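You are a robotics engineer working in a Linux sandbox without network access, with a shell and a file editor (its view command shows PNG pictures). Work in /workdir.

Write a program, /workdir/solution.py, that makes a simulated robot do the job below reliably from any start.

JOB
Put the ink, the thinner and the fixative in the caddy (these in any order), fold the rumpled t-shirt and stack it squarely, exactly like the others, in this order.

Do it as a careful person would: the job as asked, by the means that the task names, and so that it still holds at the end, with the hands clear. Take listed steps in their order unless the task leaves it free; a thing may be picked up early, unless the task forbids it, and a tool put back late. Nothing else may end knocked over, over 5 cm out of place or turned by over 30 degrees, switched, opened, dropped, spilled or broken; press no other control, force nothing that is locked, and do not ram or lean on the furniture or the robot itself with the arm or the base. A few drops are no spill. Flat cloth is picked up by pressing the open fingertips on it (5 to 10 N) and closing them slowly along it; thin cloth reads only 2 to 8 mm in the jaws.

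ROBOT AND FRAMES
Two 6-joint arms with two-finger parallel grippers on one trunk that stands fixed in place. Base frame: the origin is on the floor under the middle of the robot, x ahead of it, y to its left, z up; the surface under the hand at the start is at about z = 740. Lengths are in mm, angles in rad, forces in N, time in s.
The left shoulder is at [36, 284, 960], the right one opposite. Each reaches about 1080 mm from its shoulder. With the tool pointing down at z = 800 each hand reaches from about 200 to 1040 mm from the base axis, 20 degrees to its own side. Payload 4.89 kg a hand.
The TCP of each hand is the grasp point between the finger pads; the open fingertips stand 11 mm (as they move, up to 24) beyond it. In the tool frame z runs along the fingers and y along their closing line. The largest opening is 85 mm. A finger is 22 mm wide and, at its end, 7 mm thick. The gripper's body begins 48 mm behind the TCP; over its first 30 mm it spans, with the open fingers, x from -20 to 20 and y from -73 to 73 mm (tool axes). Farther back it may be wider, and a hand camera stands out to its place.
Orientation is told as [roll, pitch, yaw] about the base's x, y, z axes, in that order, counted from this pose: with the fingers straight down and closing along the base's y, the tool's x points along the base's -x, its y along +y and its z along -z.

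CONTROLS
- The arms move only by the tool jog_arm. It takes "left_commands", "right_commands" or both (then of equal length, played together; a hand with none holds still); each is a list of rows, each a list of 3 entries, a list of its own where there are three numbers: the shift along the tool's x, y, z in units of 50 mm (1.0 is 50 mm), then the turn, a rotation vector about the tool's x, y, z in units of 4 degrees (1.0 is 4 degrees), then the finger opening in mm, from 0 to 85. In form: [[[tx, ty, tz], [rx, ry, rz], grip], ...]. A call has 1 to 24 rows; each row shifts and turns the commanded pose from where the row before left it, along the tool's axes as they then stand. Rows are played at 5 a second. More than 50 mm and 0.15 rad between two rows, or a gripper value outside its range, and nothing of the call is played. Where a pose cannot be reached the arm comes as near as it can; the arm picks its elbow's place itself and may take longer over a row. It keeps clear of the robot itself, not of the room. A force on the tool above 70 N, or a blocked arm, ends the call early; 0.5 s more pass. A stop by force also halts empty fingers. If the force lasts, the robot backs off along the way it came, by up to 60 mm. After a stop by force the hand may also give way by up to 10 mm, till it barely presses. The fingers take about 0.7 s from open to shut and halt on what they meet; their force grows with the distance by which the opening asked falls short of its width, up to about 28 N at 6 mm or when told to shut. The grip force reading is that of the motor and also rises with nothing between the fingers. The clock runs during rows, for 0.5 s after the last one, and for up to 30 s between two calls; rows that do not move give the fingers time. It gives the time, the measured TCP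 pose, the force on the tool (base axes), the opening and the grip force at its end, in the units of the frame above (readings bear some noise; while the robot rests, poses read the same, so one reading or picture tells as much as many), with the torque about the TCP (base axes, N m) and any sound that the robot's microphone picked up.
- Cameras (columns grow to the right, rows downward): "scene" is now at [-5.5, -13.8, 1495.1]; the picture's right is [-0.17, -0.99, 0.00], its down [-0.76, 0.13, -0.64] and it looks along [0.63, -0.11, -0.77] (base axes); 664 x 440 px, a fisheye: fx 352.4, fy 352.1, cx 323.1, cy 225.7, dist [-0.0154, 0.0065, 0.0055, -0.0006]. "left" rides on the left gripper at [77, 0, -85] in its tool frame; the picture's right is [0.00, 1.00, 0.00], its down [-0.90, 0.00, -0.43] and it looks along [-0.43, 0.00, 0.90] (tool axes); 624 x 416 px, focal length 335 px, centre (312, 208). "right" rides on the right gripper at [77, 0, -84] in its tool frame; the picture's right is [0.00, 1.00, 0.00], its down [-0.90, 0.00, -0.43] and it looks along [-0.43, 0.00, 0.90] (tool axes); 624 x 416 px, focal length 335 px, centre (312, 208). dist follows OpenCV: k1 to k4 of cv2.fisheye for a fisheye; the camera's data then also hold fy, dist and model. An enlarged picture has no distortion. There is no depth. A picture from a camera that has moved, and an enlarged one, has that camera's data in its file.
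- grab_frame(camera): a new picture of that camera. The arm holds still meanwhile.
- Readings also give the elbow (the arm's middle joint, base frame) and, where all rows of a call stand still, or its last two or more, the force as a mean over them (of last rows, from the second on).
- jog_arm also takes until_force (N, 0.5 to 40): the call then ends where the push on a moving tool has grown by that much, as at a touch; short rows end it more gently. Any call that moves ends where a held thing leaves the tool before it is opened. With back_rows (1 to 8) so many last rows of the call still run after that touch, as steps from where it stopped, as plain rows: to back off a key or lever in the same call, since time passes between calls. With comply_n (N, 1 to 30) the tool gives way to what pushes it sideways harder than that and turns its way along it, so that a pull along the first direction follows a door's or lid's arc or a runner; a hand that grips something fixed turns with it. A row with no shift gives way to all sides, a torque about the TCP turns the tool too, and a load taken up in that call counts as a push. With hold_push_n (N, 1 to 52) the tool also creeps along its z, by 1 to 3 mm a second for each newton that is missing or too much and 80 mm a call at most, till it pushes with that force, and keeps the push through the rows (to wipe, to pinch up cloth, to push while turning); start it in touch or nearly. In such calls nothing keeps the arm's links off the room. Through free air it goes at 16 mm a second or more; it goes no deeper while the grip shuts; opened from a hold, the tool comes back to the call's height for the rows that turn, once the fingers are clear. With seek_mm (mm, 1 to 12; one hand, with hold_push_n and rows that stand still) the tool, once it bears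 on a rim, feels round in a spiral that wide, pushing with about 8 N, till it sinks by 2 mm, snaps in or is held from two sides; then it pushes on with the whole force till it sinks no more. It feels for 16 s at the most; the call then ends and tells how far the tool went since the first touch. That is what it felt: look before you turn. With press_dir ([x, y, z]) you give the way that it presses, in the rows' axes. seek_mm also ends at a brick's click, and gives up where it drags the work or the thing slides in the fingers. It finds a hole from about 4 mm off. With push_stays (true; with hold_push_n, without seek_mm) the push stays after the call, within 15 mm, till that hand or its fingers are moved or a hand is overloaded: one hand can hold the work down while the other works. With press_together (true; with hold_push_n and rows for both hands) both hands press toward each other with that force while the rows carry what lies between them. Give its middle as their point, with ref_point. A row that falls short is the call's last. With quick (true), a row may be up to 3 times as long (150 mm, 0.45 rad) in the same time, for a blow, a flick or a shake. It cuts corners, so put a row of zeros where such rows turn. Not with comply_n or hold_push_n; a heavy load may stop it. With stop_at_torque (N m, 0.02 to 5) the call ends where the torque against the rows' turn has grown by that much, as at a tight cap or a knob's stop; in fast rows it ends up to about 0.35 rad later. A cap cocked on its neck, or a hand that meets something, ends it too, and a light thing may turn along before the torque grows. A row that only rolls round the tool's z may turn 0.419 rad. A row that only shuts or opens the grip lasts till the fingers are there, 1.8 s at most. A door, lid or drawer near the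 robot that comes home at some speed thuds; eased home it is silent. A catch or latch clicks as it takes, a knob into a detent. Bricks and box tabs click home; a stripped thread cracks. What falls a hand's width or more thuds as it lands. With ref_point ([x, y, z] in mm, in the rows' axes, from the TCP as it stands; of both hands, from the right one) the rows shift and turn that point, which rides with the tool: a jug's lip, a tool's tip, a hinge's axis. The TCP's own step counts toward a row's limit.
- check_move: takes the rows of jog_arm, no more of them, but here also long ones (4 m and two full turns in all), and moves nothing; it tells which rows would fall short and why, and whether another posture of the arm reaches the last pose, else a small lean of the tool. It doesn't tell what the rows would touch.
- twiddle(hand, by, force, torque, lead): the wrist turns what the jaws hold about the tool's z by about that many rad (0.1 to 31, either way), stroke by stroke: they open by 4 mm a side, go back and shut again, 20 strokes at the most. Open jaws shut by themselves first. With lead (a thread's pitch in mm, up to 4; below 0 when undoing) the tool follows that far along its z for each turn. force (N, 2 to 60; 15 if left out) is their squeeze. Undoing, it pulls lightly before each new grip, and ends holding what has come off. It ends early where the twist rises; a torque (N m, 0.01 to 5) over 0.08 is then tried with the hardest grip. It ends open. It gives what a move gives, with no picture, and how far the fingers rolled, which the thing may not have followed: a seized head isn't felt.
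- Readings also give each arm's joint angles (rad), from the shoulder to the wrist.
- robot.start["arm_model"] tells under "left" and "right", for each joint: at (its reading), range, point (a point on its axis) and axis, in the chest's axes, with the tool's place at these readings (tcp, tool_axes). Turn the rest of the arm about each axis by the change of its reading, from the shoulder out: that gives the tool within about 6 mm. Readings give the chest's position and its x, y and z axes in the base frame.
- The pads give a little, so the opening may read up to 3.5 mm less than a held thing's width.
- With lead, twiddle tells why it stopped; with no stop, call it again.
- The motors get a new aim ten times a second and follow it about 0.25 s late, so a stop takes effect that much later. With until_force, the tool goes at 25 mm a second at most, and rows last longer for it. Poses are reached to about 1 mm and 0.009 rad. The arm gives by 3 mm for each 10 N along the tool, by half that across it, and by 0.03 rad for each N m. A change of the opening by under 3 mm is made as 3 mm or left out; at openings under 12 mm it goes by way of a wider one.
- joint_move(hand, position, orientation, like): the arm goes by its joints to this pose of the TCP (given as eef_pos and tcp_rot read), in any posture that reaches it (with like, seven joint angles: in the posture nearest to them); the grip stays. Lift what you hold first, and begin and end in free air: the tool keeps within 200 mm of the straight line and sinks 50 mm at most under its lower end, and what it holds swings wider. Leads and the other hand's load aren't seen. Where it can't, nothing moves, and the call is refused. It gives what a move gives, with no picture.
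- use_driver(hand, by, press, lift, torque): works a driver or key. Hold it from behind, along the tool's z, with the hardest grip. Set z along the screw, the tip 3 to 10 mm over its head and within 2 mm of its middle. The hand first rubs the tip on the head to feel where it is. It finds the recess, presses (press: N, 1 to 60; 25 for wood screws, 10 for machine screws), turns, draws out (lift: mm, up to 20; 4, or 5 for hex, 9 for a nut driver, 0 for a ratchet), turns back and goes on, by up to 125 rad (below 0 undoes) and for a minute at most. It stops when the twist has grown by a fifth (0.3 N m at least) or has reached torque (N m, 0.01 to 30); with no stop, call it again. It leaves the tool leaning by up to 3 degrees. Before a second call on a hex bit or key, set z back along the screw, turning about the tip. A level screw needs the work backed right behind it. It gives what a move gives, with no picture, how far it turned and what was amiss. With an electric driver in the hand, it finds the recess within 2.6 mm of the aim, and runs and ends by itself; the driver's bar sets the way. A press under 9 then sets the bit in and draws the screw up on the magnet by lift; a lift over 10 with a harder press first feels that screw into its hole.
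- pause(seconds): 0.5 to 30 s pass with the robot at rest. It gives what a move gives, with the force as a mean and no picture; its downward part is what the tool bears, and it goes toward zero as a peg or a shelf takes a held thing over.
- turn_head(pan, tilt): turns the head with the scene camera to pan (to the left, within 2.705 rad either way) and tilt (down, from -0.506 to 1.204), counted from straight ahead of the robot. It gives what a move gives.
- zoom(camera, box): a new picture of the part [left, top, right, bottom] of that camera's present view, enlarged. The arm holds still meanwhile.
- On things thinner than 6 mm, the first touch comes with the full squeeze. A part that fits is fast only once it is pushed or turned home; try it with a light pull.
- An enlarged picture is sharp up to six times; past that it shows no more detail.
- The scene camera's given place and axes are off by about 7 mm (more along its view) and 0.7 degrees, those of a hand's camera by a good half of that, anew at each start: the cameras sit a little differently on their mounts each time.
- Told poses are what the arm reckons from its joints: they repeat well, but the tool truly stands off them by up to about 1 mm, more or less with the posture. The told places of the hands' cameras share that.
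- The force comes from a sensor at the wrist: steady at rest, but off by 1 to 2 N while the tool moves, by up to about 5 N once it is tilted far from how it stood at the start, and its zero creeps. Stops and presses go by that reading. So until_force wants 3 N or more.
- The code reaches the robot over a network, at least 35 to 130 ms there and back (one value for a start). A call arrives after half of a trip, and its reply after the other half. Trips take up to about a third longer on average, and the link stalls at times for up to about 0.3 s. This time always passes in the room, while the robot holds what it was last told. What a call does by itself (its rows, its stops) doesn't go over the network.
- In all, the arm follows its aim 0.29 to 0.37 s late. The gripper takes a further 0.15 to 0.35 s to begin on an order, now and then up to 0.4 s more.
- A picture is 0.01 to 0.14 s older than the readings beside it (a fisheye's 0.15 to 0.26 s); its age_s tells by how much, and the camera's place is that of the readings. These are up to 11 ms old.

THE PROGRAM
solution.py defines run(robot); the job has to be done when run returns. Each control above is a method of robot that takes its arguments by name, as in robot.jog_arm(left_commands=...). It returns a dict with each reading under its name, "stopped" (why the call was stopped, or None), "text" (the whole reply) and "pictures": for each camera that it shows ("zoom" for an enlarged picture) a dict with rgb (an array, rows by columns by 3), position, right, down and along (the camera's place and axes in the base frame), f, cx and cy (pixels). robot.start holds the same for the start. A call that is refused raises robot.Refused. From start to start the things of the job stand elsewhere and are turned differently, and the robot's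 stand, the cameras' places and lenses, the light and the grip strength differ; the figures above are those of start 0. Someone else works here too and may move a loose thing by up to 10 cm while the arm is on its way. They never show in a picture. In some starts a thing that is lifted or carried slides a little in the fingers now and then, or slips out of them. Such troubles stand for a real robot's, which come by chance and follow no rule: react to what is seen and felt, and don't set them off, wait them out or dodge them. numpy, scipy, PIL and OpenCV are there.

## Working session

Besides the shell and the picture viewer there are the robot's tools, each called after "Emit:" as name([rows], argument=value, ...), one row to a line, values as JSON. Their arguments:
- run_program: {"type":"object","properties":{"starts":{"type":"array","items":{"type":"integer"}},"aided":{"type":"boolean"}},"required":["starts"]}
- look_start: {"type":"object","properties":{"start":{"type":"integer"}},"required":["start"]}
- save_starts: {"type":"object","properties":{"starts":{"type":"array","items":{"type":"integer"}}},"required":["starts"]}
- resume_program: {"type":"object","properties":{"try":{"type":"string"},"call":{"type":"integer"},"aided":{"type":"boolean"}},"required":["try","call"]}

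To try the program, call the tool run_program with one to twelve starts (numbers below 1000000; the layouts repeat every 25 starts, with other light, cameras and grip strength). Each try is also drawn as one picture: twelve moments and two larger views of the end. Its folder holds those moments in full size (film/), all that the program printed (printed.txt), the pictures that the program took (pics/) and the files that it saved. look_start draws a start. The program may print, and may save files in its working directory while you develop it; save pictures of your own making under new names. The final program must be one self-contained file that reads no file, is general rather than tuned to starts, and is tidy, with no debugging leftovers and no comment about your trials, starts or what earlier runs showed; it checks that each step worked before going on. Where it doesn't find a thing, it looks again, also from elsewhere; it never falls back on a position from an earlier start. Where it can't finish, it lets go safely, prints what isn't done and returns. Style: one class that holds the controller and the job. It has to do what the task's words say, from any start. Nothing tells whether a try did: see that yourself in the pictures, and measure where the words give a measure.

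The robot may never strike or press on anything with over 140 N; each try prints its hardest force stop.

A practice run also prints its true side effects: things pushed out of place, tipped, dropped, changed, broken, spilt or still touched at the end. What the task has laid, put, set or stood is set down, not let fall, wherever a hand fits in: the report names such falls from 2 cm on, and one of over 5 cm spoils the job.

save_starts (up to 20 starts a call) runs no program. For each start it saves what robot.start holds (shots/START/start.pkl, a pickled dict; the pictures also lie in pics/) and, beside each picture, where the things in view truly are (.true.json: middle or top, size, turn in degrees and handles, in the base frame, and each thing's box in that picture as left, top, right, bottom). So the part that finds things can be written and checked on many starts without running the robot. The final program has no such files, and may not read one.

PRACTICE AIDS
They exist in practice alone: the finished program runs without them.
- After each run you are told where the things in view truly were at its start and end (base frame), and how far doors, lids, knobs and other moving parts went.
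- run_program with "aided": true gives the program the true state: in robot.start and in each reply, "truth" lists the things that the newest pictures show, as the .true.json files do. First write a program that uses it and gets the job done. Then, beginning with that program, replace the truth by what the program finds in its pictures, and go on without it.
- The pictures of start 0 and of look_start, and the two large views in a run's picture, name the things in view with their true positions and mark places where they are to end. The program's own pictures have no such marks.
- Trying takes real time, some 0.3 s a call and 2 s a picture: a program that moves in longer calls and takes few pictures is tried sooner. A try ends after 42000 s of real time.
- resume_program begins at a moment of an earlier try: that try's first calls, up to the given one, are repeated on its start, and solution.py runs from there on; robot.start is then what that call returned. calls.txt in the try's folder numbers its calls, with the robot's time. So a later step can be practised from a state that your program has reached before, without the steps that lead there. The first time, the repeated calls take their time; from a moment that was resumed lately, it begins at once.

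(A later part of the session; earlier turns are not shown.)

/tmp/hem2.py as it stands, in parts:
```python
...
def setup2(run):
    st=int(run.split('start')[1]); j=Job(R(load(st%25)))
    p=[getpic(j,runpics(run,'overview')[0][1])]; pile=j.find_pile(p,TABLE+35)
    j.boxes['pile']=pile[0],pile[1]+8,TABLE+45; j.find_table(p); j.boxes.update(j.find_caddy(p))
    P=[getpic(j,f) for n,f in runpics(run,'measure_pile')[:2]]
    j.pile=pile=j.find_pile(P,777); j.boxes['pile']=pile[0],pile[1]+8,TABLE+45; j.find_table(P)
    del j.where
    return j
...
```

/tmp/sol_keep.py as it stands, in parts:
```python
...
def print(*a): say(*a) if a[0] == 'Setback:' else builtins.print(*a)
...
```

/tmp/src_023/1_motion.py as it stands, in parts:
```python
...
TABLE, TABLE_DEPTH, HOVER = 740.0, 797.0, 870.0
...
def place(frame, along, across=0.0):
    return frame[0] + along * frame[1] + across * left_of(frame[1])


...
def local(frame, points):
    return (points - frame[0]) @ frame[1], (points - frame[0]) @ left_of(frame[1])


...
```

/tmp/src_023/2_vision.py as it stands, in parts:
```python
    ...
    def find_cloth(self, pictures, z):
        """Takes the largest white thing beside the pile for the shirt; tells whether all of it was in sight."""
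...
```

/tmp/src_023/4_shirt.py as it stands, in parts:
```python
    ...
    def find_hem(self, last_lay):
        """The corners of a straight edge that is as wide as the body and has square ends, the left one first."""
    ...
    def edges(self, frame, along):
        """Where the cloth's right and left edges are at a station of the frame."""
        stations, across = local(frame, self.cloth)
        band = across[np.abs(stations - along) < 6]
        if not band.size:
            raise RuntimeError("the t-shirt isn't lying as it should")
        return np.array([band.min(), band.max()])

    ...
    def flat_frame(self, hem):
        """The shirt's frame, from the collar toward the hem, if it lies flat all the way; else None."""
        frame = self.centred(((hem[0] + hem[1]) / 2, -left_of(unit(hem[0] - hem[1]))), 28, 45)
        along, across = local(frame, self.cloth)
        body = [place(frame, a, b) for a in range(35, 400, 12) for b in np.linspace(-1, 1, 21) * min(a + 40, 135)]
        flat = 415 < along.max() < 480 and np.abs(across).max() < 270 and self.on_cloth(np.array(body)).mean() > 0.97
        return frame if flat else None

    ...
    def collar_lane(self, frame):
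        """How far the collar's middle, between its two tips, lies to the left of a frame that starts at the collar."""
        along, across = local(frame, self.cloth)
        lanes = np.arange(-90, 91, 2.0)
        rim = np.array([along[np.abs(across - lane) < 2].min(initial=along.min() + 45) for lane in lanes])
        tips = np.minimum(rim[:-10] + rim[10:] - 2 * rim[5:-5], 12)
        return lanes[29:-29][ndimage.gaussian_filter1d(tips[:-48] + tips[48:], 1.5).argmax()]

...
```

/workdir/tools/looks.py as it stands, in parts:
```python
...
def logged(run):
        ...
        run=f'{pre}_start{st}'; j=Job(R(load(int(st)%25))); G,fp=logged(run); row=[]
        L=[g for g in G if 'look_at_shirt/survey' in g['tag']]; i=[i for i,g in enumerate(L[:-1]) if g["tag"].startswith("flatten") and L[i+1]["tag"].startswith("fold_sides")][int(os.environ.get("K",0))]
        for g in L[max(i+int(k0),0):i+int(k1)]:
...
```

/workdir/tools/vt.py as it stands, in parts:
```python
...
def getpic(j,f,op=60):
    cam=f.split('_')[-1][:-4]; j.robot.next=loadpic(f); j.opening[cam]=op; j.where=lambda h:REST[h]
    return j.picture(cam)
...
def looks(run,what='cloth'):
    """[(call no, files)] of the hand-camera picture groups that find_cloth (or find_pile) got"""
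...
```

View /workdir/view/a.png

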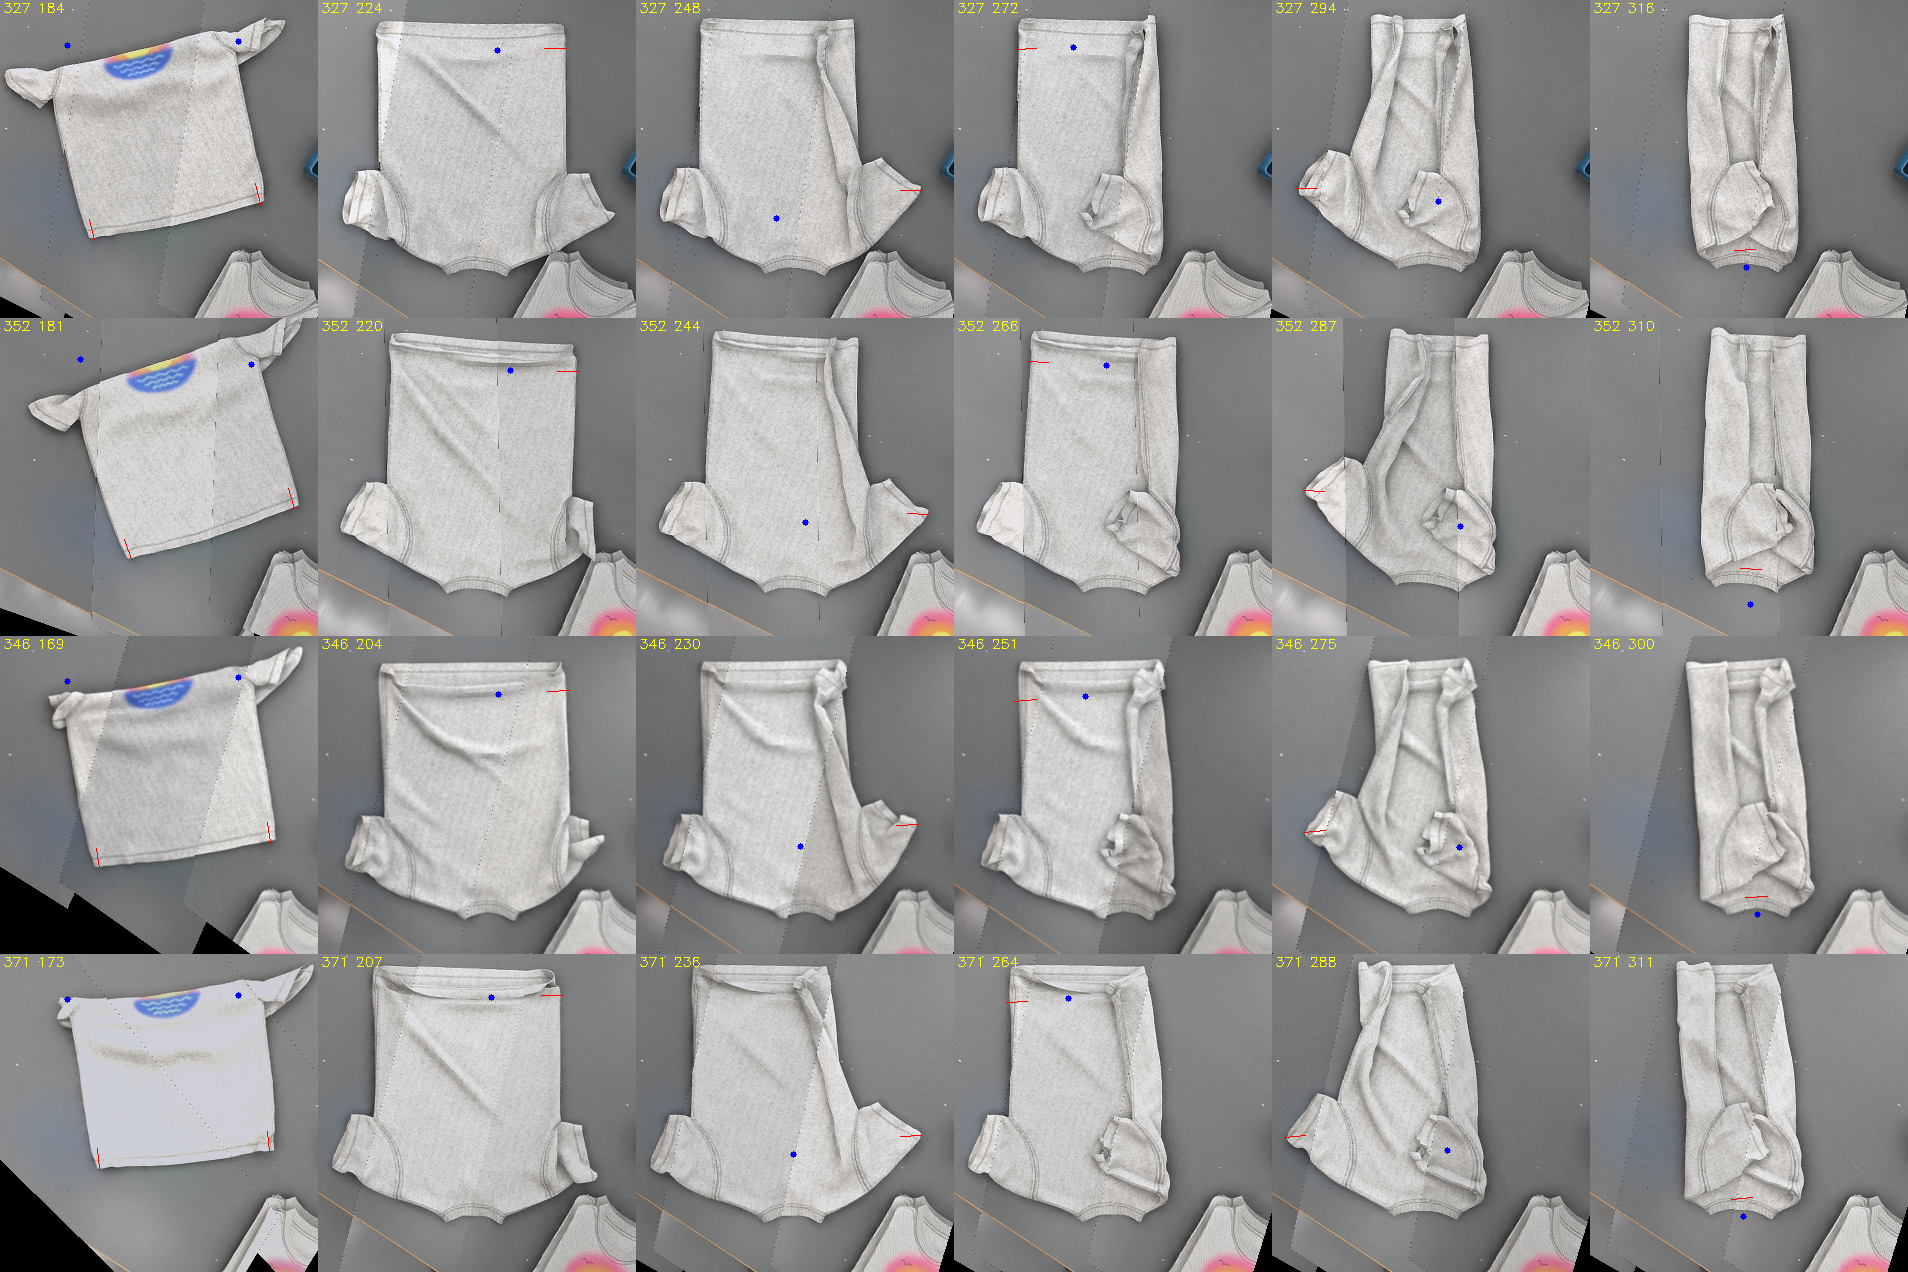

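View /workdir/view/b.png

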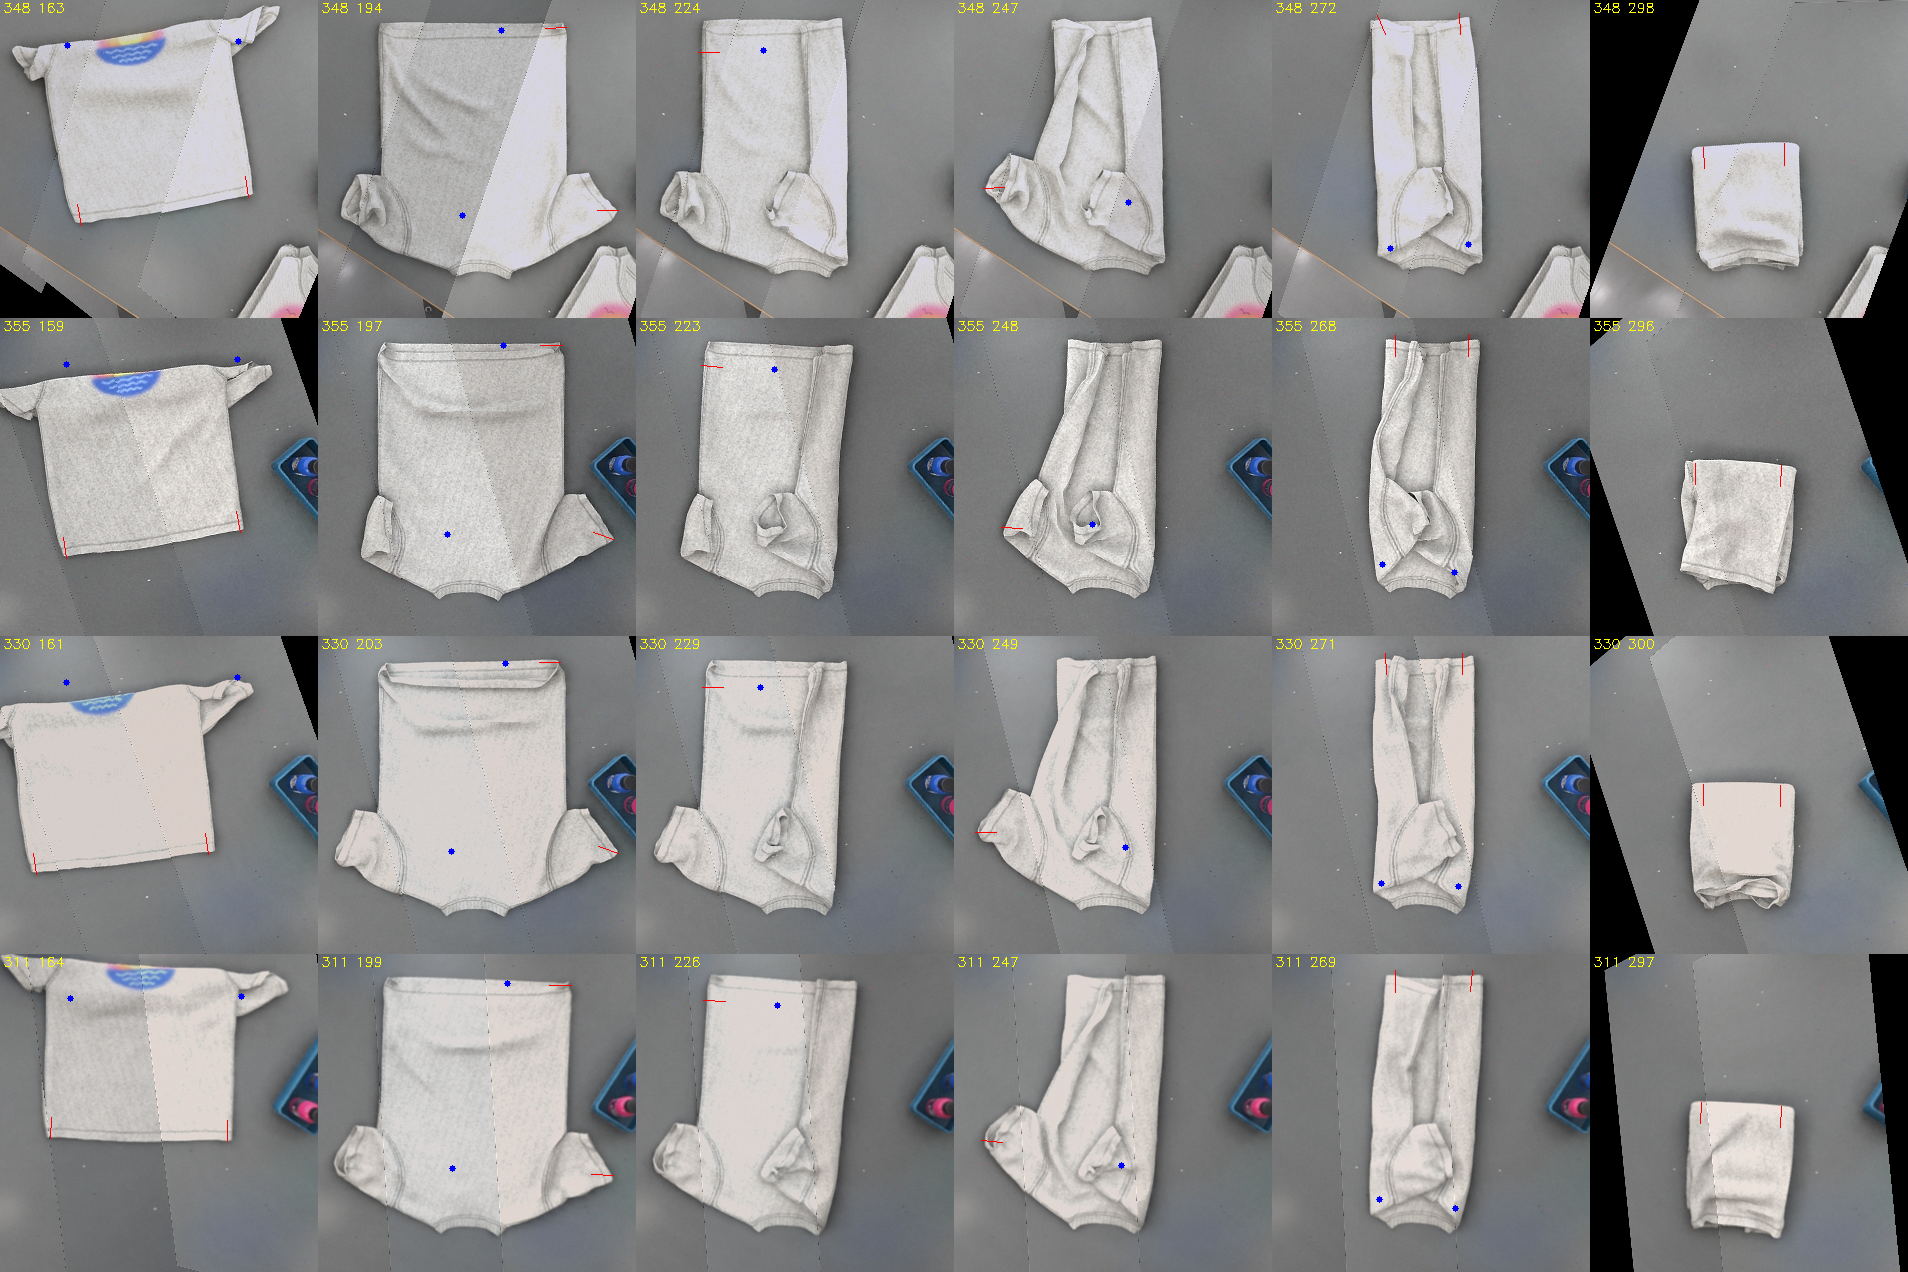

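```bash
cd /workdir && cat tools/relief.py; python3 tools/relief.py 023 a 307 310 311 322 330 336 348 371; ls runs/023_start355/f*; python3 - <<'E'
import cv2,glob,numpy as np
F=sorted(glob.glob('/workdir/runs/023_start355/f[0-9]*.png'))
ims=[cv2.imread(f) for f in F]; H=max(i.shape[0] for i in ims)
cv2.imwrite('/workdir/view/b.png',np.hstack([cv2.copyMakeBorder(i,0,H-i.shape[0],0,0,0) for i in ims]))
E
grep -n "collar_offset\|demand\|widths" runs/023_start355/log.txt | cut -c1-150
```

```text
"""relief.py PRE OUT STARTS: stereo relief and outline of the final stack (dev logs or not)"""
import sys,os; A_=sys.argv; __name__='x'; exec(open('/workdir/tools/looks.py').read()); exec(open('/workdir/tools/heights.py').read().split('\n',2)[2])
def pile_pics(run,j):
    if os.path.exists(f'/workdir/runs/{run}/log.txt'):
        G,_=logged(run); first=[g for g in G if 'measure_pile' in g['tag']][0]; last=[g for g in G if 'stack_fault' in g['tag']]
        return first['f'][:2],last[-1]['f'] if last else None,last[-1]['text'] if last else ''
    j2,G,k=setup2(run); c=j2.pile[0][0]
    W=[g for g in G if g['kind']=='wide' and len(g['f'])==2 and length(np.array(json.load(open(g['f'][1][:-4]+'.json'))['position'][:2])-c)<120]
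    return W[0]['f'],W[-1]['f'],''
def aligned(j,P,fr):
    """takes out the vertical disparity between the two pictures"""
    a=np.arange(70,-70,-2.); best=None
    for d in np.arange(-5,5.1,1):
        Q=[P[0],dict(P[1],cx=P[1]['cx']+d)]; H,S=sweep(j,Q,fr,a,a,np.arange(770,825,3.)); best=max(best or (-9,),(S.mean(),d))
    return [P[0],dict(P[1],cx=P[1]['cx']+best[1])]
pre,out=A_[1:3]; ims=[]
for st in A_[3:]:
    run=f'{pre}_start{st}'; j=Job(R(load(int(st)%25))); f0,f1,text=pile_pics(run,j)
    if not f1: continue
    P0=[getpic(j,f) for f in f0]; pile=j.find_pile(P0,777); fr=pile[0]; P=[getpic(j,f) for f in f1]; a=np.arange(145,-145,-1.); b=np.arange(130,-130,-1.); zs=np.arange(736,845,1.)
    H0,S0=sweep(j,P0,fr,a[95:195:2],b[80:180:2],zs); base=np.median(H0)
    H,S=sweep(j,P,fr,a,b,zs); H=ndimage.median_filter(H,9)-base
    im,_=rect(j,P[1:],fr,-145,145,130,800,1); hm=u8(cv2.applyColorMap(u8(H*255/50),cv2.COLORMAP_TURBO)[:,:,::-1]*(S>.2)[...,None])
    for x in (im,hm): cv2.rectangle(x,(int(130-94.5),int(145-114.5)),(int(130+94.5),int(145+114.5)),(0,255,0),1)
    core=H[75:240,60:200][S[75:240,60:200]>.2]; q=np.percentile(core,[5,50,95])
    v=open(f'/workdir/runs/{run}/log.txt').readline().split()[-1] if text else ''; top=re.findall(r"'top_z': (\d+)",text)
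    cv2.putText(im,st+' '+v,(3,14),0,.5,(255,255,0)); cv2.putText(hm,'%d %d %d'%tuple(q),(3,14),0,.5,(255,255,255)); ims+=[im,hm]
    print(st,v,'base',base,'5/50/95',q,'std %.1f'%core.std(),'top',top,'profile',np.median(H[45:260:15,90:170],axis=1).astype(int))
sheet(out,ims,6)
307 7 base 767.0 5/50/95 [21. 31. 39.] std 8.3 top ['818'] profile [ 9 10 24 27 29 32 36 37 32 31 29 29 32 33 28]
310 10 base 770.0 5/50/95 [26. 34. 38.] std 5.3 top ['819'] profile [  5 -26  25  33  36  35  35  33  33  35  35  27  28  28  23]
311 11 base 772.0 5/50/95 [32. 39. 46.] std 5.1 top ['826'] profile [13 16 20 37 41 45 45 42 34 32 36 36 36 34 26]
322 22 base 774.0 5/50/95 [23. 33. 41.] std 8.7 top ['825'] profile [ -7 -22  15  28  37  37  34  32  30  29  27  31  32  31  32]
330 5 base 768.0 5/50/95 [34. 41. 47.] std 7.7 top ['825'] profile [12 18 22 35 41 46 46 42 41 45 45 38 37 36 28]
336 11 base 773.0 5/50/95 [33. 37. 42.] std 4.5 top ['818'] profile [13 21 32 37 39 38 38 36 35 35 35 35 38 33 29]
348 23 base 773.0 5/50/95 [27. 32. 37.] std 9.9 top ['818'] profile [-37 -37 -29  12  31  32  32  29  28  31  33  29  30  28  18]
371 21 base 773.0 5/50/95 [25. 32. 40.] std 6.9 top ['819'] profile [-37 -37 -21  22  35  34  31  26  25  27  28  27  28  24  19]
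runs/023_start355/f138_strip.png
runs/023_start355/f150_packet.png
runs/023_start355/f177_stack.png
runs/023_start355/f293_strip.png
runs/023_start355/f305_packet.png
runs/023_start355/f335_stack.png
runs/023_start355/film.png

runs/023_start355/film:
00_0s.png
01_29s.png
02_63s.png
03_94s.png
04_135s.png
05_196s.png
06_309s.png
07_388s.png
08_507s.png
09_599s.png
10_659s.png
11_695s.png
70:   widths None {'left': 3.1, 'right': 4.4}
92:   widths None {'left': 3.1, 'right': 2.0}
114:   widths None {'left': 2.4, 'right': 3.1}
125:   demand the first side is rolled up 10 30
132:   widths None {'left': 4.8}
147:   widths None {'left': 4.1}
158:   demand the strip is not as wide as the pile 13 24
159:   demand the sides aren't folded straight 93 122.0
161:   demand the collar is off the middle 6 22
170:   widths hem {'left': 2.7, 'right': 2.7}
178:   demand the packet is not as long as the pile 1 23
179:   demand the hem isn't folded straight 101 119.0
194:   widths stack {'left': 8.2, 'right': 8.2}
198:   collar_offset ((15.04619595848353), (-26.245895743352484))
202:   collar_offset ((-1.3878289742700858), (-3.2212480218736923))
218:   widths None {'left': 2.0}
245:   widths None {'left': 4.1, 'right': 2.4}
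266:   widths None {'left': 3.7, 'right': 2.4}
287:   widths None {'left': 2.0, 'right': 2.4}
310:   widths None {'left': 2.7, 'right': 2.4}
321:   demand the first side is rolled up 15 30
328:   widths None {'left': 3.7}
343:   widths None {'left': 4.1}
354:   demand the strip is not as wide as the pile 8 24
355:   demand the sides aren't folded straight 96 122.0
357:   demand the collar is off the middle 12 22
366:   widths hem {'left': 4.1, 'right': 2.4}
374:   demand the packet is not as long as the pile 1 23
375:   demand the hem isn't folded straight 100 119.0
390:   widths stack {'left': 8.2, 'right': 6.8}
394:   collar_offset ((3.542639452081712), (52.948319141640155))
398:   collar_offset ((3.0648546750566545), (22.276783610784506))
402:   collar_offset ((1.7225548901622254), (3.4527447261296977))
```

View /workdir/view/a.png

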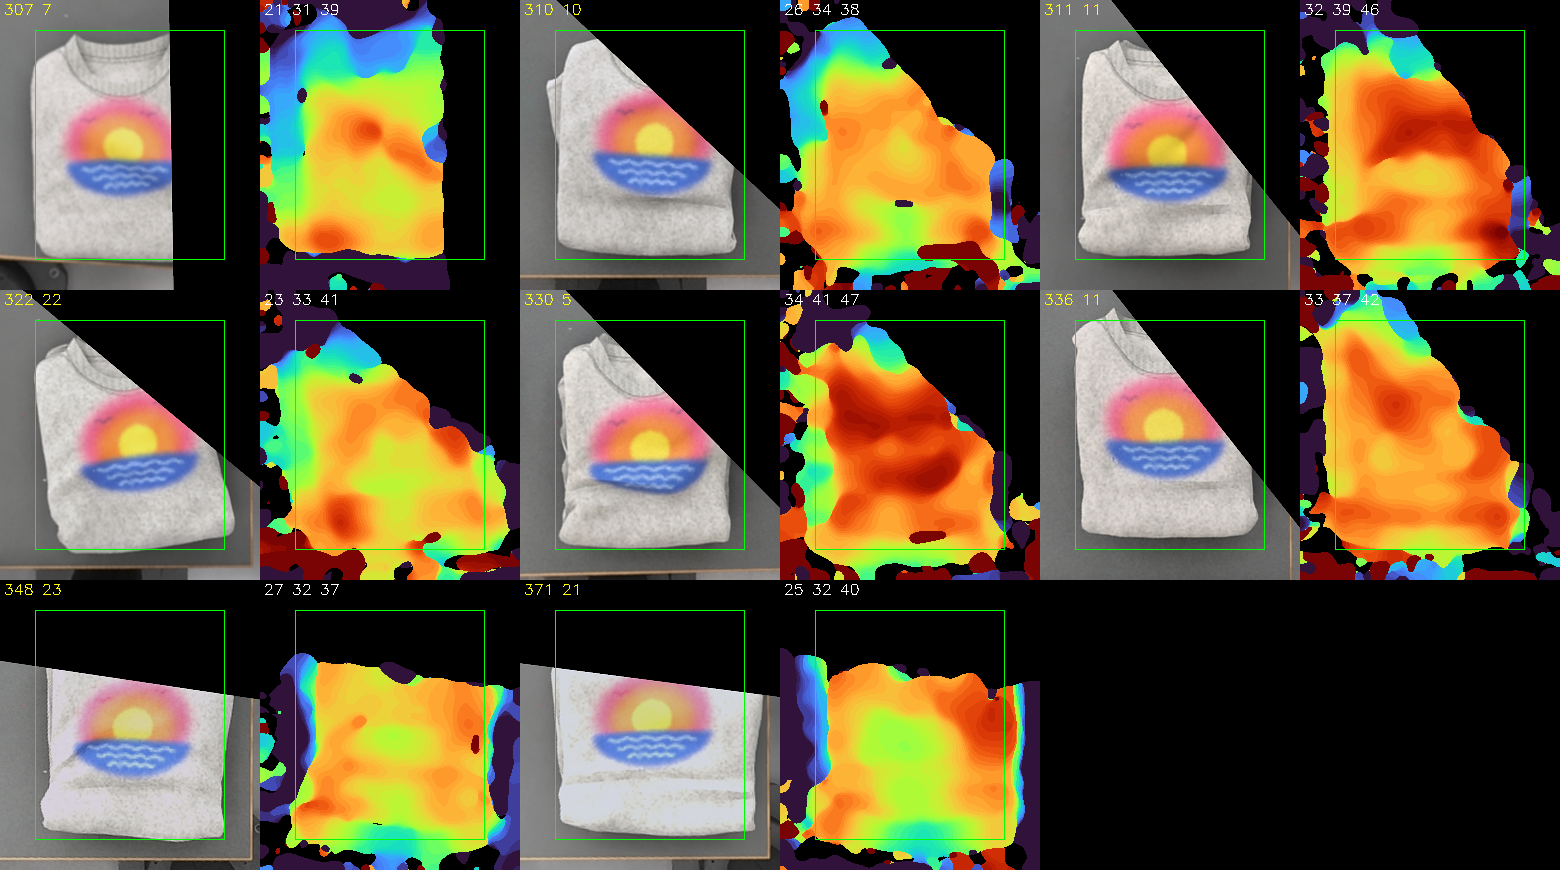

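View /workdir/view/b.png

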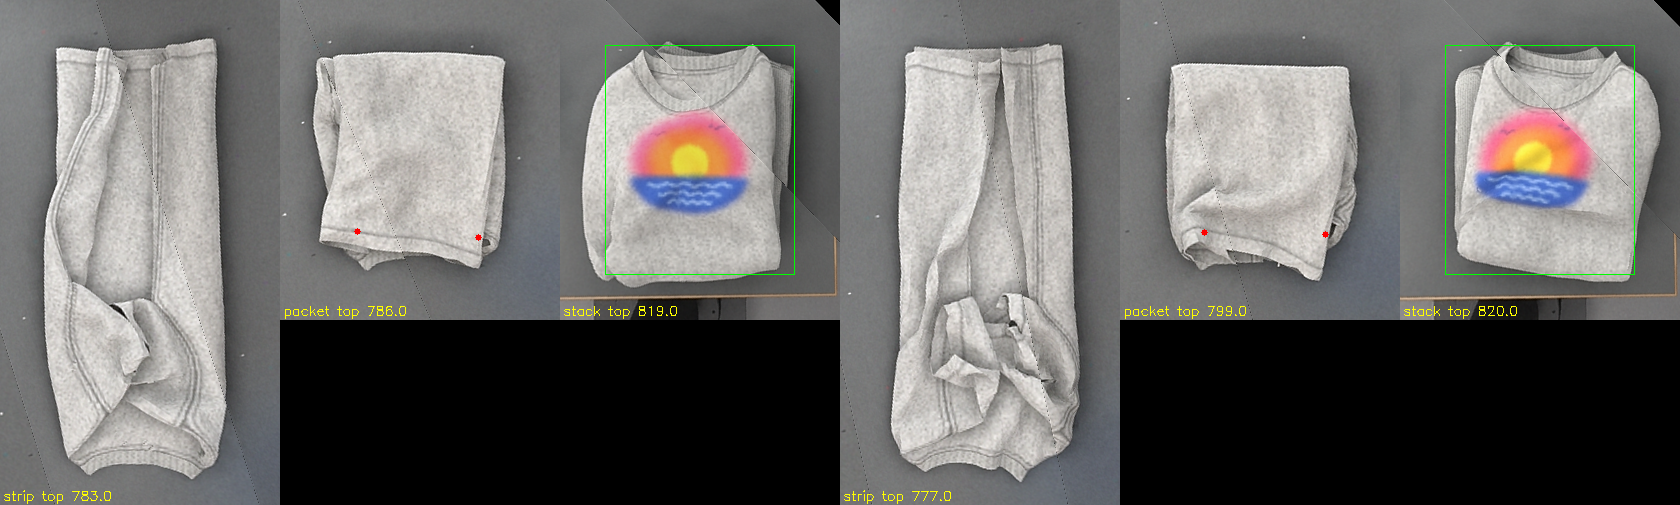

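```bash
cd /workdir && cat > /tmp/slv.py <<'E'
import sys,os; A_=sys.argv; __name__='x'; exec(open('/workdir/tools/looks.py').read()); __name__='x'; exec(open('/tmp/hem2.py').read())
for run in A_[1:]:
    try: j=setup2(run)
    except Exception as e: print(run,'fail',e); continue
    G,fp=logged(run); L=[g for g in G if 'look_at_shirt/survey' in g['tag']]
    for i,g in enumerate(L[:-1]):
        if not(g['tag'].startswith('flatten') and L[i+1]['tag'].startswith('fold_sides')): continue
        def see(g,h): j.find_cloth([getpic(j,f) for f in g['f']],TABLE+h)
        see(g,6); hem=j.find_hem(None); fr=hem and j.flat_frame(hem)
        if not fr: print(run,'no frame'); continue
        def refresh(fr): return place(fr,local(fr,j.cloth)[0].min(),j.collar_lane(fr)),fr[1]
        fr=refresh(fr); k=i; before={}
        while k+1<len(L) and L[k+1]['tag'].startswith('fold_sides'):
            m=[(local(fr,a),local(fr,b)) for a,b,_ in L[k]['marks']]; al,ac=local(fr,j.cloth); tips={s:(s*ac[al<230]).max() for s in (1,-1)}
            see(L[k+1],10); fr2=refresh(fr)
            for a,b in m:
                s=int(np.sign(a[1]))
                if a[0]>260: before[s]=tips[s]
                if a[0]<260 and abs(a[1])>135:
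                    e=[s*j.edges(fr2,st)[int(s>0)] for st in (80,120,160,220,280)]; d,go=s*a[1],s*b[1]
                    print(run[:3],run[9:],'side',s,'hands',len(m),'tip0 %.0f tip %.0f'%(before.get(s,tips[s]),tips[s]),'st %.0f d %.0f goal %.0f (st %.0f) pred %.0f'%(a[0],d,go,b[0],(d+go-17)/2),'edges',np.round(e),flush=True)
            fr=fr2; k+=1
E
export OMP_NUM_THREADS=1 OPENBLAS_NUM_THREADS=1; python3 /tmp/slv.py $(cd runs; ls -d 023_start* 021_start27*) > /tmp/s1.txt 2>&1 & python3 /tmp/slv.py $(cd runs; ls -d 022_start* 021_start2[89]*) > /tmp/s2.txt 2>&1; wait; cat /tmp/s1.txt /tmp/s2.txt | sort -k6,6 -k14,14n
```

```text
023 327 side -1 hands 1 tip0 186 tip 169 st 106 d 150 goal 19 (st 119) pred 76 edges [81. 88. 91. 92. 88.]
023 355 side 1 hands 1 tip0 178 tip 165 st 133 d 150 goal -1 (st 101) pred 66 edges [81. 76. 71. 69. 69.]
023 355 side 1 hands 1 tip0 185 tip 171 st 123 d 153 goal 16 (st 127) pred 76 edges [81. 86. 84. 81. 72.]
021 277 side 1 hands 1 tip0 186 tip 176 st 121 d 158 goal 13 (st 121) pred 77 edges [86. 91. 92. 87. 75.]
021 279 side 1 hands 1 tip0 202 tip 185 st 165 d 168 goal -9 (st 123) pred 71 edges [85. 77. 75. 80. 77.]
022 315 side 1 hands 1 tip0 233 tip 183 st 184 d 168 goal -60 (st 120) pred 46 edges [84. 78. 73. 70. 75.]
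022 316 side 1 hands 1 tip0 209 tip 193 st 141 d 175 goal -18 (st 118) pred 70 edges [90. 90. 90. 91. 88.]
022 323 side 1 hands 1 tip0 234 tip 195 st 170 d 177 goal -48 (st 115) pred 56 edges [84. 84. 78. 77. 73.]
021 287 side 1 hands 1 tip0 232 tip 205 st 157 d 185 goal -30 (st 118) pred 69 edges [87. 89. 92. 90. 89.]
023 346 side -1 hands 1 tip0 211 tip 202 st 153 d 185 goal 1 (st 130) pred 84 edges [92. 93. 94. 98. 95.]
023 352 side 1 hands 1 tip0 239 tip 203 st 168 d 187 goal -63 (st 106) pred 54 edges [76. 75. 73. 70. 67.]
023 346 side 1 hands 1 tip0 191 tip 206 st 100 d 188 goal 29 (st 106) pred 100 edges [111. 114. 114. 118. 122.]
021 283 side 1 hands 1 tip0 231 tip 206 st 173 d 190 goal -29 (st 125) pred 72 edges [89. 85. 82. 80. 79.]
022 302 side 1 hands 1 tip0 239 tip 209 st 173 d 191 goal -57 (st 118) pred 58 edges [80. 72. 64. 56. 47.]
022 314 side 1 hands 1 tip0 237 tip 211 st 159 d 192 goal -43 (st 117) pred 66 edges [80. 76. 70. 63. 68.]
023 311 side 1 hands 1 tip0 233 tip 207 st 148 d 192 goal -29 (st 115) pred 73 edges [91. 91. 90. 92. 87.]
021 298 side 1 hands 1 tip0 228 tip 208 st 173 d 193 goal -31 (st 122) pred 72 edges [101.  95.  81.  80.  74.]
022 321 side 1 hands 1 tip0 230 tip 209 st 182 d 193 goal -46 (st 116) pred 65 edges [90. 85. 77. 69. 68.]
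022 320 side 1 hands 1 tip0 233 tip 210 st 138 d 194 goal -38 (st 106) pred 70 edges [90. 88. 85. 84. 84.]
023 336 side 1 hands 1 tip0 239 tip 212 st 158 d 194 goal -32 (st 117) pred 73 edges [86. 89. 86. 85. 87.]
023 310 side 1 hands 1 tip0 229 tip 213 st 163 d 195 goal -26 (st 126) pred 76 edges [97. 93. 89. 86. 86.]
023 346 side -1 hands 1 tip0 248 tip 222 st 138 d 195 goal 11 (st 135) pred 95 edges [107.  98.  98.  96.  96.]
021 275 side 1 hands 1 tip0 227 tip 213 st 150 d 196 goal -17 (st 113) pred 81 edges [97. 95. 92. 93. 95.]
022 313 side 1 hands 1 tip0 222 tip 214 st 150 d 196 goal -20 (st 113) pred 80 edges [99. 96. 92. 91. 89.]
021 286 side -1 hands 1 tip0 250 tip 215 st 159 d 197 goal -45 (st 108) pred 68 edges [72. 72. 71. 66. 65.]
023 307 side 1 hands 1 tip0 228 tip 213 st 158 d 197 goal -27 (st 122) pred 76 edges [100.  98.  96.  94.  93.]
023 348 side 1 hands 1 tip0 228 tip 214 st 161 d 197 goal -30 (st 121) pred 75 edges [89. 87. 86. 86. 85.]
022 318 side 1 hands 1 tip0 220 tip 215 st 151 d 198 goal -20 (st 113) pred 80 edges [100.  92.  82.  86.  84.]
022 305 side -1 hands 1 tip0 245 tip 223 st 141 d 199 goal -26 (st 106) pred 78 edges [77. 76. 76. 78. 75.]
023 352 side 1 hands 1 tip0 222 tip 219 st 96 d 199 goal -6 (st 89) pred 88 edges [96. 95. 95. 95. 95.]
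023 346 side 1 hands 1 tip0 238 tip 218 st 163 d 200 goal -44 (st 119) pred 70 edges [96. 93. 93. 94. 93.]
021 286 side 1 hands 1 tip0 235 tip 220 st 150 d 202 goal -11 (st 118) pred 87 edges [91. 89. 84. 79. 84.]
021 296 side -1 hands 1 tip0 245 tip 218 st 145 d 202 goal -27 (st 103) pred 79 edges [89. 88. 86. 87. 92.]
022 319 side 1 hands 1 tip0 218 tip 221 st 152 d 203 goal -13 (st 106) pred 87 edges [96. 94. 91. 89. 88.]
023 327 side 1 hands 1 tip0 228 tip 220 st 147 d 204 goal -19 (st 118) pred 84 edges [92. 94. 94. 97. 97.]
023 327 side -1 hands 1 tip0 240 tip 222 st 139 d 205 goal -25 (st 98) pred 81 edges [90. 90. 90. 90. 90.]
023 352 side -1 hands 1 tip0 238 tip 221 st 164 d 205 goal -26 (st 131) pred 81 edges [85. 87. 89. 88. 84.]
021 284 side 1 hands 1 tip0 235 tip 225 st 140 d 206 goal -21 (st 110) pred 84 edges [102. 103.  99. 101. 104.]
022 305 side 1 hands 1 tip0 230 tip 225 st 151 d 208 goal -1 (st 137) pred 95 edges [124. 126. 122. 123. 130.]
021 281 side 1 hands 1 tip0 240 tip 226 st 147 d 209 goal -28 (st 106) pred 82 edges [100.  95.  89.  89.  89.]
023 322 side 1 hands 1 tip0 243 tip 229 st 147 d 210 goal -35 (st 118) pred 79 edges [96. 94. 90. 87. 89.]
023 330 side 1 hands 1 tip0 236 tip 226 st 150 d 210 goal -26 (st 113) pred 83 edges [87. 83. 78. 76. 79.]
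023 371 side -1 hands 1 tip0 212 tip 227 st 139 d 210 goal 9 (st 118) pred 101 edges [103. 101.  95. 100.  98.]
021 296 side 1 hands 1 tip0 238 tip 226 st 136 d 211 goal -13 (st 119) pred 90 edges [111. 108. 107. 108. 109.]
023 352 side -1 hands 1 tip0 198 tip 229 st 137 d 211 goal 20 (st 123) pred 107 edges [106. 109. 104. 107. 109.]
021 276 side 1 hands 1 tip0 244 tip 229 st 152 d 212 goal -40 (st 110) pred 78 edges [93. 88. 82. 75. 80.]
023 371 side 1 hands 1 tip0 239 tip 229 st 152 d 213 goal -45 (st 116) pred 76 edges [93. 91. 87. 86. 90.]
022 317 side 1 hands 1 tip0 245 tip 230 st 130 d 214 goal -25 (st 117) pred 86 edges [90. 87. 87. 93. 98.]
022 321 side -1 hands 1 tip0 248 tip 233 st 134 d 215 goal -19 (st 119) pred 89 edges [ 84.  92.  99. 106. 117.]
021 277 side -1 hands 1 tip0 224 tip 235 st 135 d 218 goal 7 (st 131) pred 104 edges [105. 103. 103. 109. 112.]
021 278 side 1 hands 1 tip0 234 tip 252 st 141 d 235 goal 13 (st 116) pred 116 edges [102. 100. 100. 103. 101.]
022 302 side -1 hands 2 tip0 205 tip 205 st 123 d 181 goal 20 (st 129) pred 92 edges [105. 100. 101. 102. 106.]
023 355 side -1 hands 2 tip0 201 tip 201 st 137 d 182 goal 17 (st 141) pred 91 edges [106. 109. 107. 108. 112.]
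022 323 side -1 hands 2 tip0 198 tip 198 st 121 d 183 goal 14 (st 125) pred 90 edges [ 97.  97.  98. 101. 103.]
022 320 side -1 hands 2 tip0 223 tip 223 st 108 d 204 goal -17 (st 103) pred 85 edges [94. 94. 93. 94. 92.]
021 287 side -1 hands 2 tip0 228 tip 228 st 102 d 212 goal -14 (st 105) pred 90 edges [94. 94. 96. 96. 97.]
021 275 side -1 hands 2 tip0 233 tip 233 st 106 d 215 goal -20 (st 105) pred 89 edges [84. 86. 88. 90. 90.]
021 278 side -1 hands 2 tip0 235 tip 235 st 108 d 215 goal -18 (st 111) pred 90 edges [87. 89. 90. 93. 92.]
021 284 side -1 hands 2 tip0 235 tip 235 st 98 d 218 goal -21 (st 101) pred 90 edges [88. 90. 90. 91. 90.]
022 313 side -1 hands 2 tip0 237 tip 237 st 113 d 218 goal -17 (st 122) pred 92 edges [ 84.  88.  91.  96. 101.]
023 336 side -1 hands 2 tip0 236 tip 236 st 111 d 218 goal -28 (st 107) pred 87 edges [85. 86. 86. 88. 88.]
021 281 side -1 hands 2 tip0 239 tip 239 st 111 d 220 goal -19 (st 117) pred 92 edges [85. 89. 92. 95. 96.]
022 315 side -1 hands 2 tip0 234 tip 234 st 101 d 220 goal -24 (st 106) pred 89 edges [88. 93. 94. 96. 98.]
022 316 side -1 hands 2 tip0 239 tip 239 st 89 d 221 goal -22 (st 99) pred 91 edges [ 91.  93.  95. 101. 104.]
021 283 side -1 hands 2 tip0 240 tip 240 st 103 d 223 goal -21 (st 111) pred 92 edges [93. 91. 94. 97. 99.]
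023 348 side -1 hands 2 tip0 241 tip 241 st 104 d 224 goal -23 (st 112) pred 92 edges [ 89.  92.  95.  97. 100.]
021 298 side -1 hands 2 tip0 241 tip 241 st 106 d 225 goal -18 (st 119) pred 95 edges [ 82.  88.  93.  99. 107.]
022 317 side -1 hands 2 tip0 243 tip 243 st 117 d 225 goal -35 (st 115) pred 86 edges [65. 69. 69. 70. 72.]
023 311 side -1 hands 2 tip0 244 tip 244 st 110 d 225 goal -31 (st 112) pred 89 edges [82. 85. 88. 91. 96.]
023 322 side -1 hands 2 tip0 245 tip 245 st 105 d 226 goal -29 (st 111) pred 90 edges [79. 82. 84. 87. 88.]
022 318 side -1 hands 2 tip0 247 tip 247 st 99 d 227 goal -28 (st 109) pred 91 edges [ 83.  91.  95. 100. 102.]
021 276 side -1 hands 2 tip0 245 tip 245 st 113 d 228 goal -30 (st 117) pred 90 edges [90. 91. 92. 94. 96.]
022 314 side -1 hands 2 tip0 249 tip 249 st 104 d 230 goal -33 (st 112) pred 90 edges [88. 90. 91. 93. 94.]
022 319 side -1 hands 2 tip0 249 tip 249 st 97 d 230 goal -31 (st 108) pred 91 edges [85. 89. 91. 96. 98.]
023 307 side -1 hands 2 tip0 248 tip 248 st 97 d 231 goal -28 (st 109) pred 93 edges [88. 90. 91. 95. 96.]
023 310 side -1 hands 2 tip0 250 tip 250 st 101 d 232 goal -29 (st 114) pred 93 edges [86. 88. 91. 94. 99.]
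023 355 side -1 hands 2 tip0 251 tip 251 st 108 d 232 goal -34 (st 114) pred 91 edges [85. 86. 88. 90. 97.]
023 330 side -1 hands 2 tip0 252 tip 252 st 103 d 235 goal -32 (st 115) pred 93 edges [76. 79. 82. 88. 95.]
021 279 side -1 hands 2 tip0 255 tip 255 st 105 d 236 goal -25 (st 123) pred 97 edges [ 91.  94.  97. 102. 103.]
```

```bash
cd /workdir && python3 - <<'E'
import cv2,glob,numpy as np
ims=[]
for s in (327,352,346,371):
    F=sorted(glob.glob(f'/workdir/runs/023_start{s}/f[0-9]*.png'))
    for i,f in enumerate(F):
        if 'slid' in f:
            p=[g for g in F[:i] if 'strip' in g][-1]
            for g in (p,f):
                im=cv2.imread(g); cv2.putText(im,str(s),(3,14),0,.5,(0,255,255)); ims.append(im)
ims+=[ims[0]*0]*(-len(ims)%6)
cv2.imwrite('/workdir/view/a.png',np.vstack([np.hstack(ims[i:i+6]) for i in range(0,len(ims),6)]))
E
python3 tools/looks.py 023 b 1.7 5 9 346 371; sed -n 205,232p runs/023_start371/log.txt | cut -c1-330
```

```text
   demand the strip is not as wide as the pile 14 24
   demand the sides aren't folded straight 102 122.0
   collar_lane 10.0
   demand the collar is off the middle 10 22
   end_corners [[444.6  62. ] [428.4 -72. ]]
   room 39 {'left': (array([1046.,  125.,  740.,   -7.,  -29.,  117.,    0.]), array([646., 170., 769.,  -2., -30.,  47.,   0.])), 'right': (array([1015.,   -6.,  740.,    7.,   29., -118.,    0.]), array([639.,  36., 769.,   2.,  30., -78.,   0.]))}
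176 t=341.3 r=1981 fold_hem/grasp/travel n24  | l [934 163 913  19 -28  71] F[0.2 0.3 1.2] w36.5 g0 | r [ 844 -170  913   19   27  -82] F[ 0.2 -0.6  0.2] w36.5 g0   
177 t=343.3 r=1983 fold_hem/grasp/travel n6  | l [982 218 871  23 -34 117] F[0.7 0.4 1.3] w36.5 g0 | r [ 948 -100  871   24   34 -118] F[-0.4 -0.4  0.9] w36.5 g0   
178 t=345.2 r=1989 fold_hem/grasp/pinch n5  | l [1046  125  759   23  -34  117] F[0.6 0.6 2.8] w36.5 g0 | r [1014   -6  758   24   34 -119] F[ 0.2 -1.1  0.3] w36.5 g0   
179 t=347.0 r=2007 fold_hem/grasp/pinch n6  | l [1048  122  754   24  -34  117] F[0.6 1.1 2.4] w36.5 g0 | r [1018    0  751   24   34 -119] F[-0.7 -1.6  3.3] w36.5 g0   
180 t=350.1 r=2056 fold_hem/grasp/pinch n1  | l [1052  118  750   24  -34  117] F[-0.5  2.1  7. ] w0.0 g34 | r [1021    3  749   24   34 -118] F[-1.7 -2.6  7.3] w1.5 g43   
181 t=351.0 r=2079 fold_hem/grasp/pinch n1  | l [1052  117  759   26  -34  117] F[0.5 0.9 1.4] w0.0 g35 | r [1021    3  757   27   35 -118] F[ 0.  -1.2  0.5] w1.1 g43   
   widths hem {'left': 0.0, 'right': 1.1}
182 t=353.3 r=2153 fold_hem/grasp/pinch n1  | l [1052  117  758   26  -34  117] F[1.2 0.9 1.6] w36.1 g0   
183 t=354.4 r=2184 fold_hem/grasp/pinch n2  | l [1039  125  759   23  -34  117] F[0.5 0.6 2.1] w36.1 g0   
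184 t=356.3 r=2238 fold_hem/grasp/pinch n6  | l [1041  121  754   23  -34  117] F[0.3 0.8 3.4] w36.1 g0   
185 t=358.7 r=2305 fold_hem/grasp/pinch n1  | l [1042  120  753   23  -34  117] F[-0.9  2.   6.4] w2.3 g43   
186 t=359.8 r=2331 fold_hem/grasp/pinch n1  | l [1042  119  763   23  -34  117] F[1.2 0.7 1.8] w2.3 g43   
   widths hem {'left': 2.3}
187 t=364.7 r=2386 fold_hem/carry n21  | l [645 169 769  -2 -30  47] F[1.2 0.6 1.3] w2.3 g43 | r [638  37 767   2  30 -78] F[-0.3 -0.2 -0.7] w1.1 g43   
188 t=366.2 r=2399 fold_hem/let_go n1  | l [645 170 769  -2 -30  47] F[1.2 0.7 1.2] w50.5 g0 | r [638  37 767   2  30 -78] F[-0.1 -0.4  0. ] w50.2 g0   
189 t=367.4 r=2408 fold_hem/let_go n3  | l [649 228 870  -2 -30  47] F[1.2 0.2 0.2] w50.5 g0 | r [635 -22 870   2  30 -78] F[-0.4 -0.4 -0.5] w50.2 g0   
190 t=373.2 r=2413 fold_hem/look_at_shirt/survey/travel n21  | l [ 742  166 1081    0    0 -116] F[ 0.4  0.5 -0.4] w60.4 g0 | r [ 431 -449 1082    0    0   60] F[ 0.4  0.1 -0.3] w50.2 g0   
191 t=373.2 fold_hem/look_at_shirt/survey/picture PIC 41 left {'own_corners': [[636, 153, 762], [674, 66, 750], [717, 97, 754], [711, 46, 755]], 'neck': [619, 102, 742], 'top_z': 785, 'lies_open': 0.3, 'centre': [737, 86, 754], 'size': None, 'yaw': None}
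192 t=374.8 r=2414 fold_hem/look_at_shirt/survey/travel n4  | l [ 678   31 1080    0    0 -116] F[ 0.8  0.5 -0.5] w60.4 g0 | r [ 430 -450 1080    0    0   60] F[ 0.4 -0.3 -0.2] w50.2 g0   
193 t=374.8 fold_hem/look_at_shirt/survey/picture PIC 42 left 
   demand the packet is not as long as the pile 7 23
   demand the hem isn't folded straight 109 119.0
```

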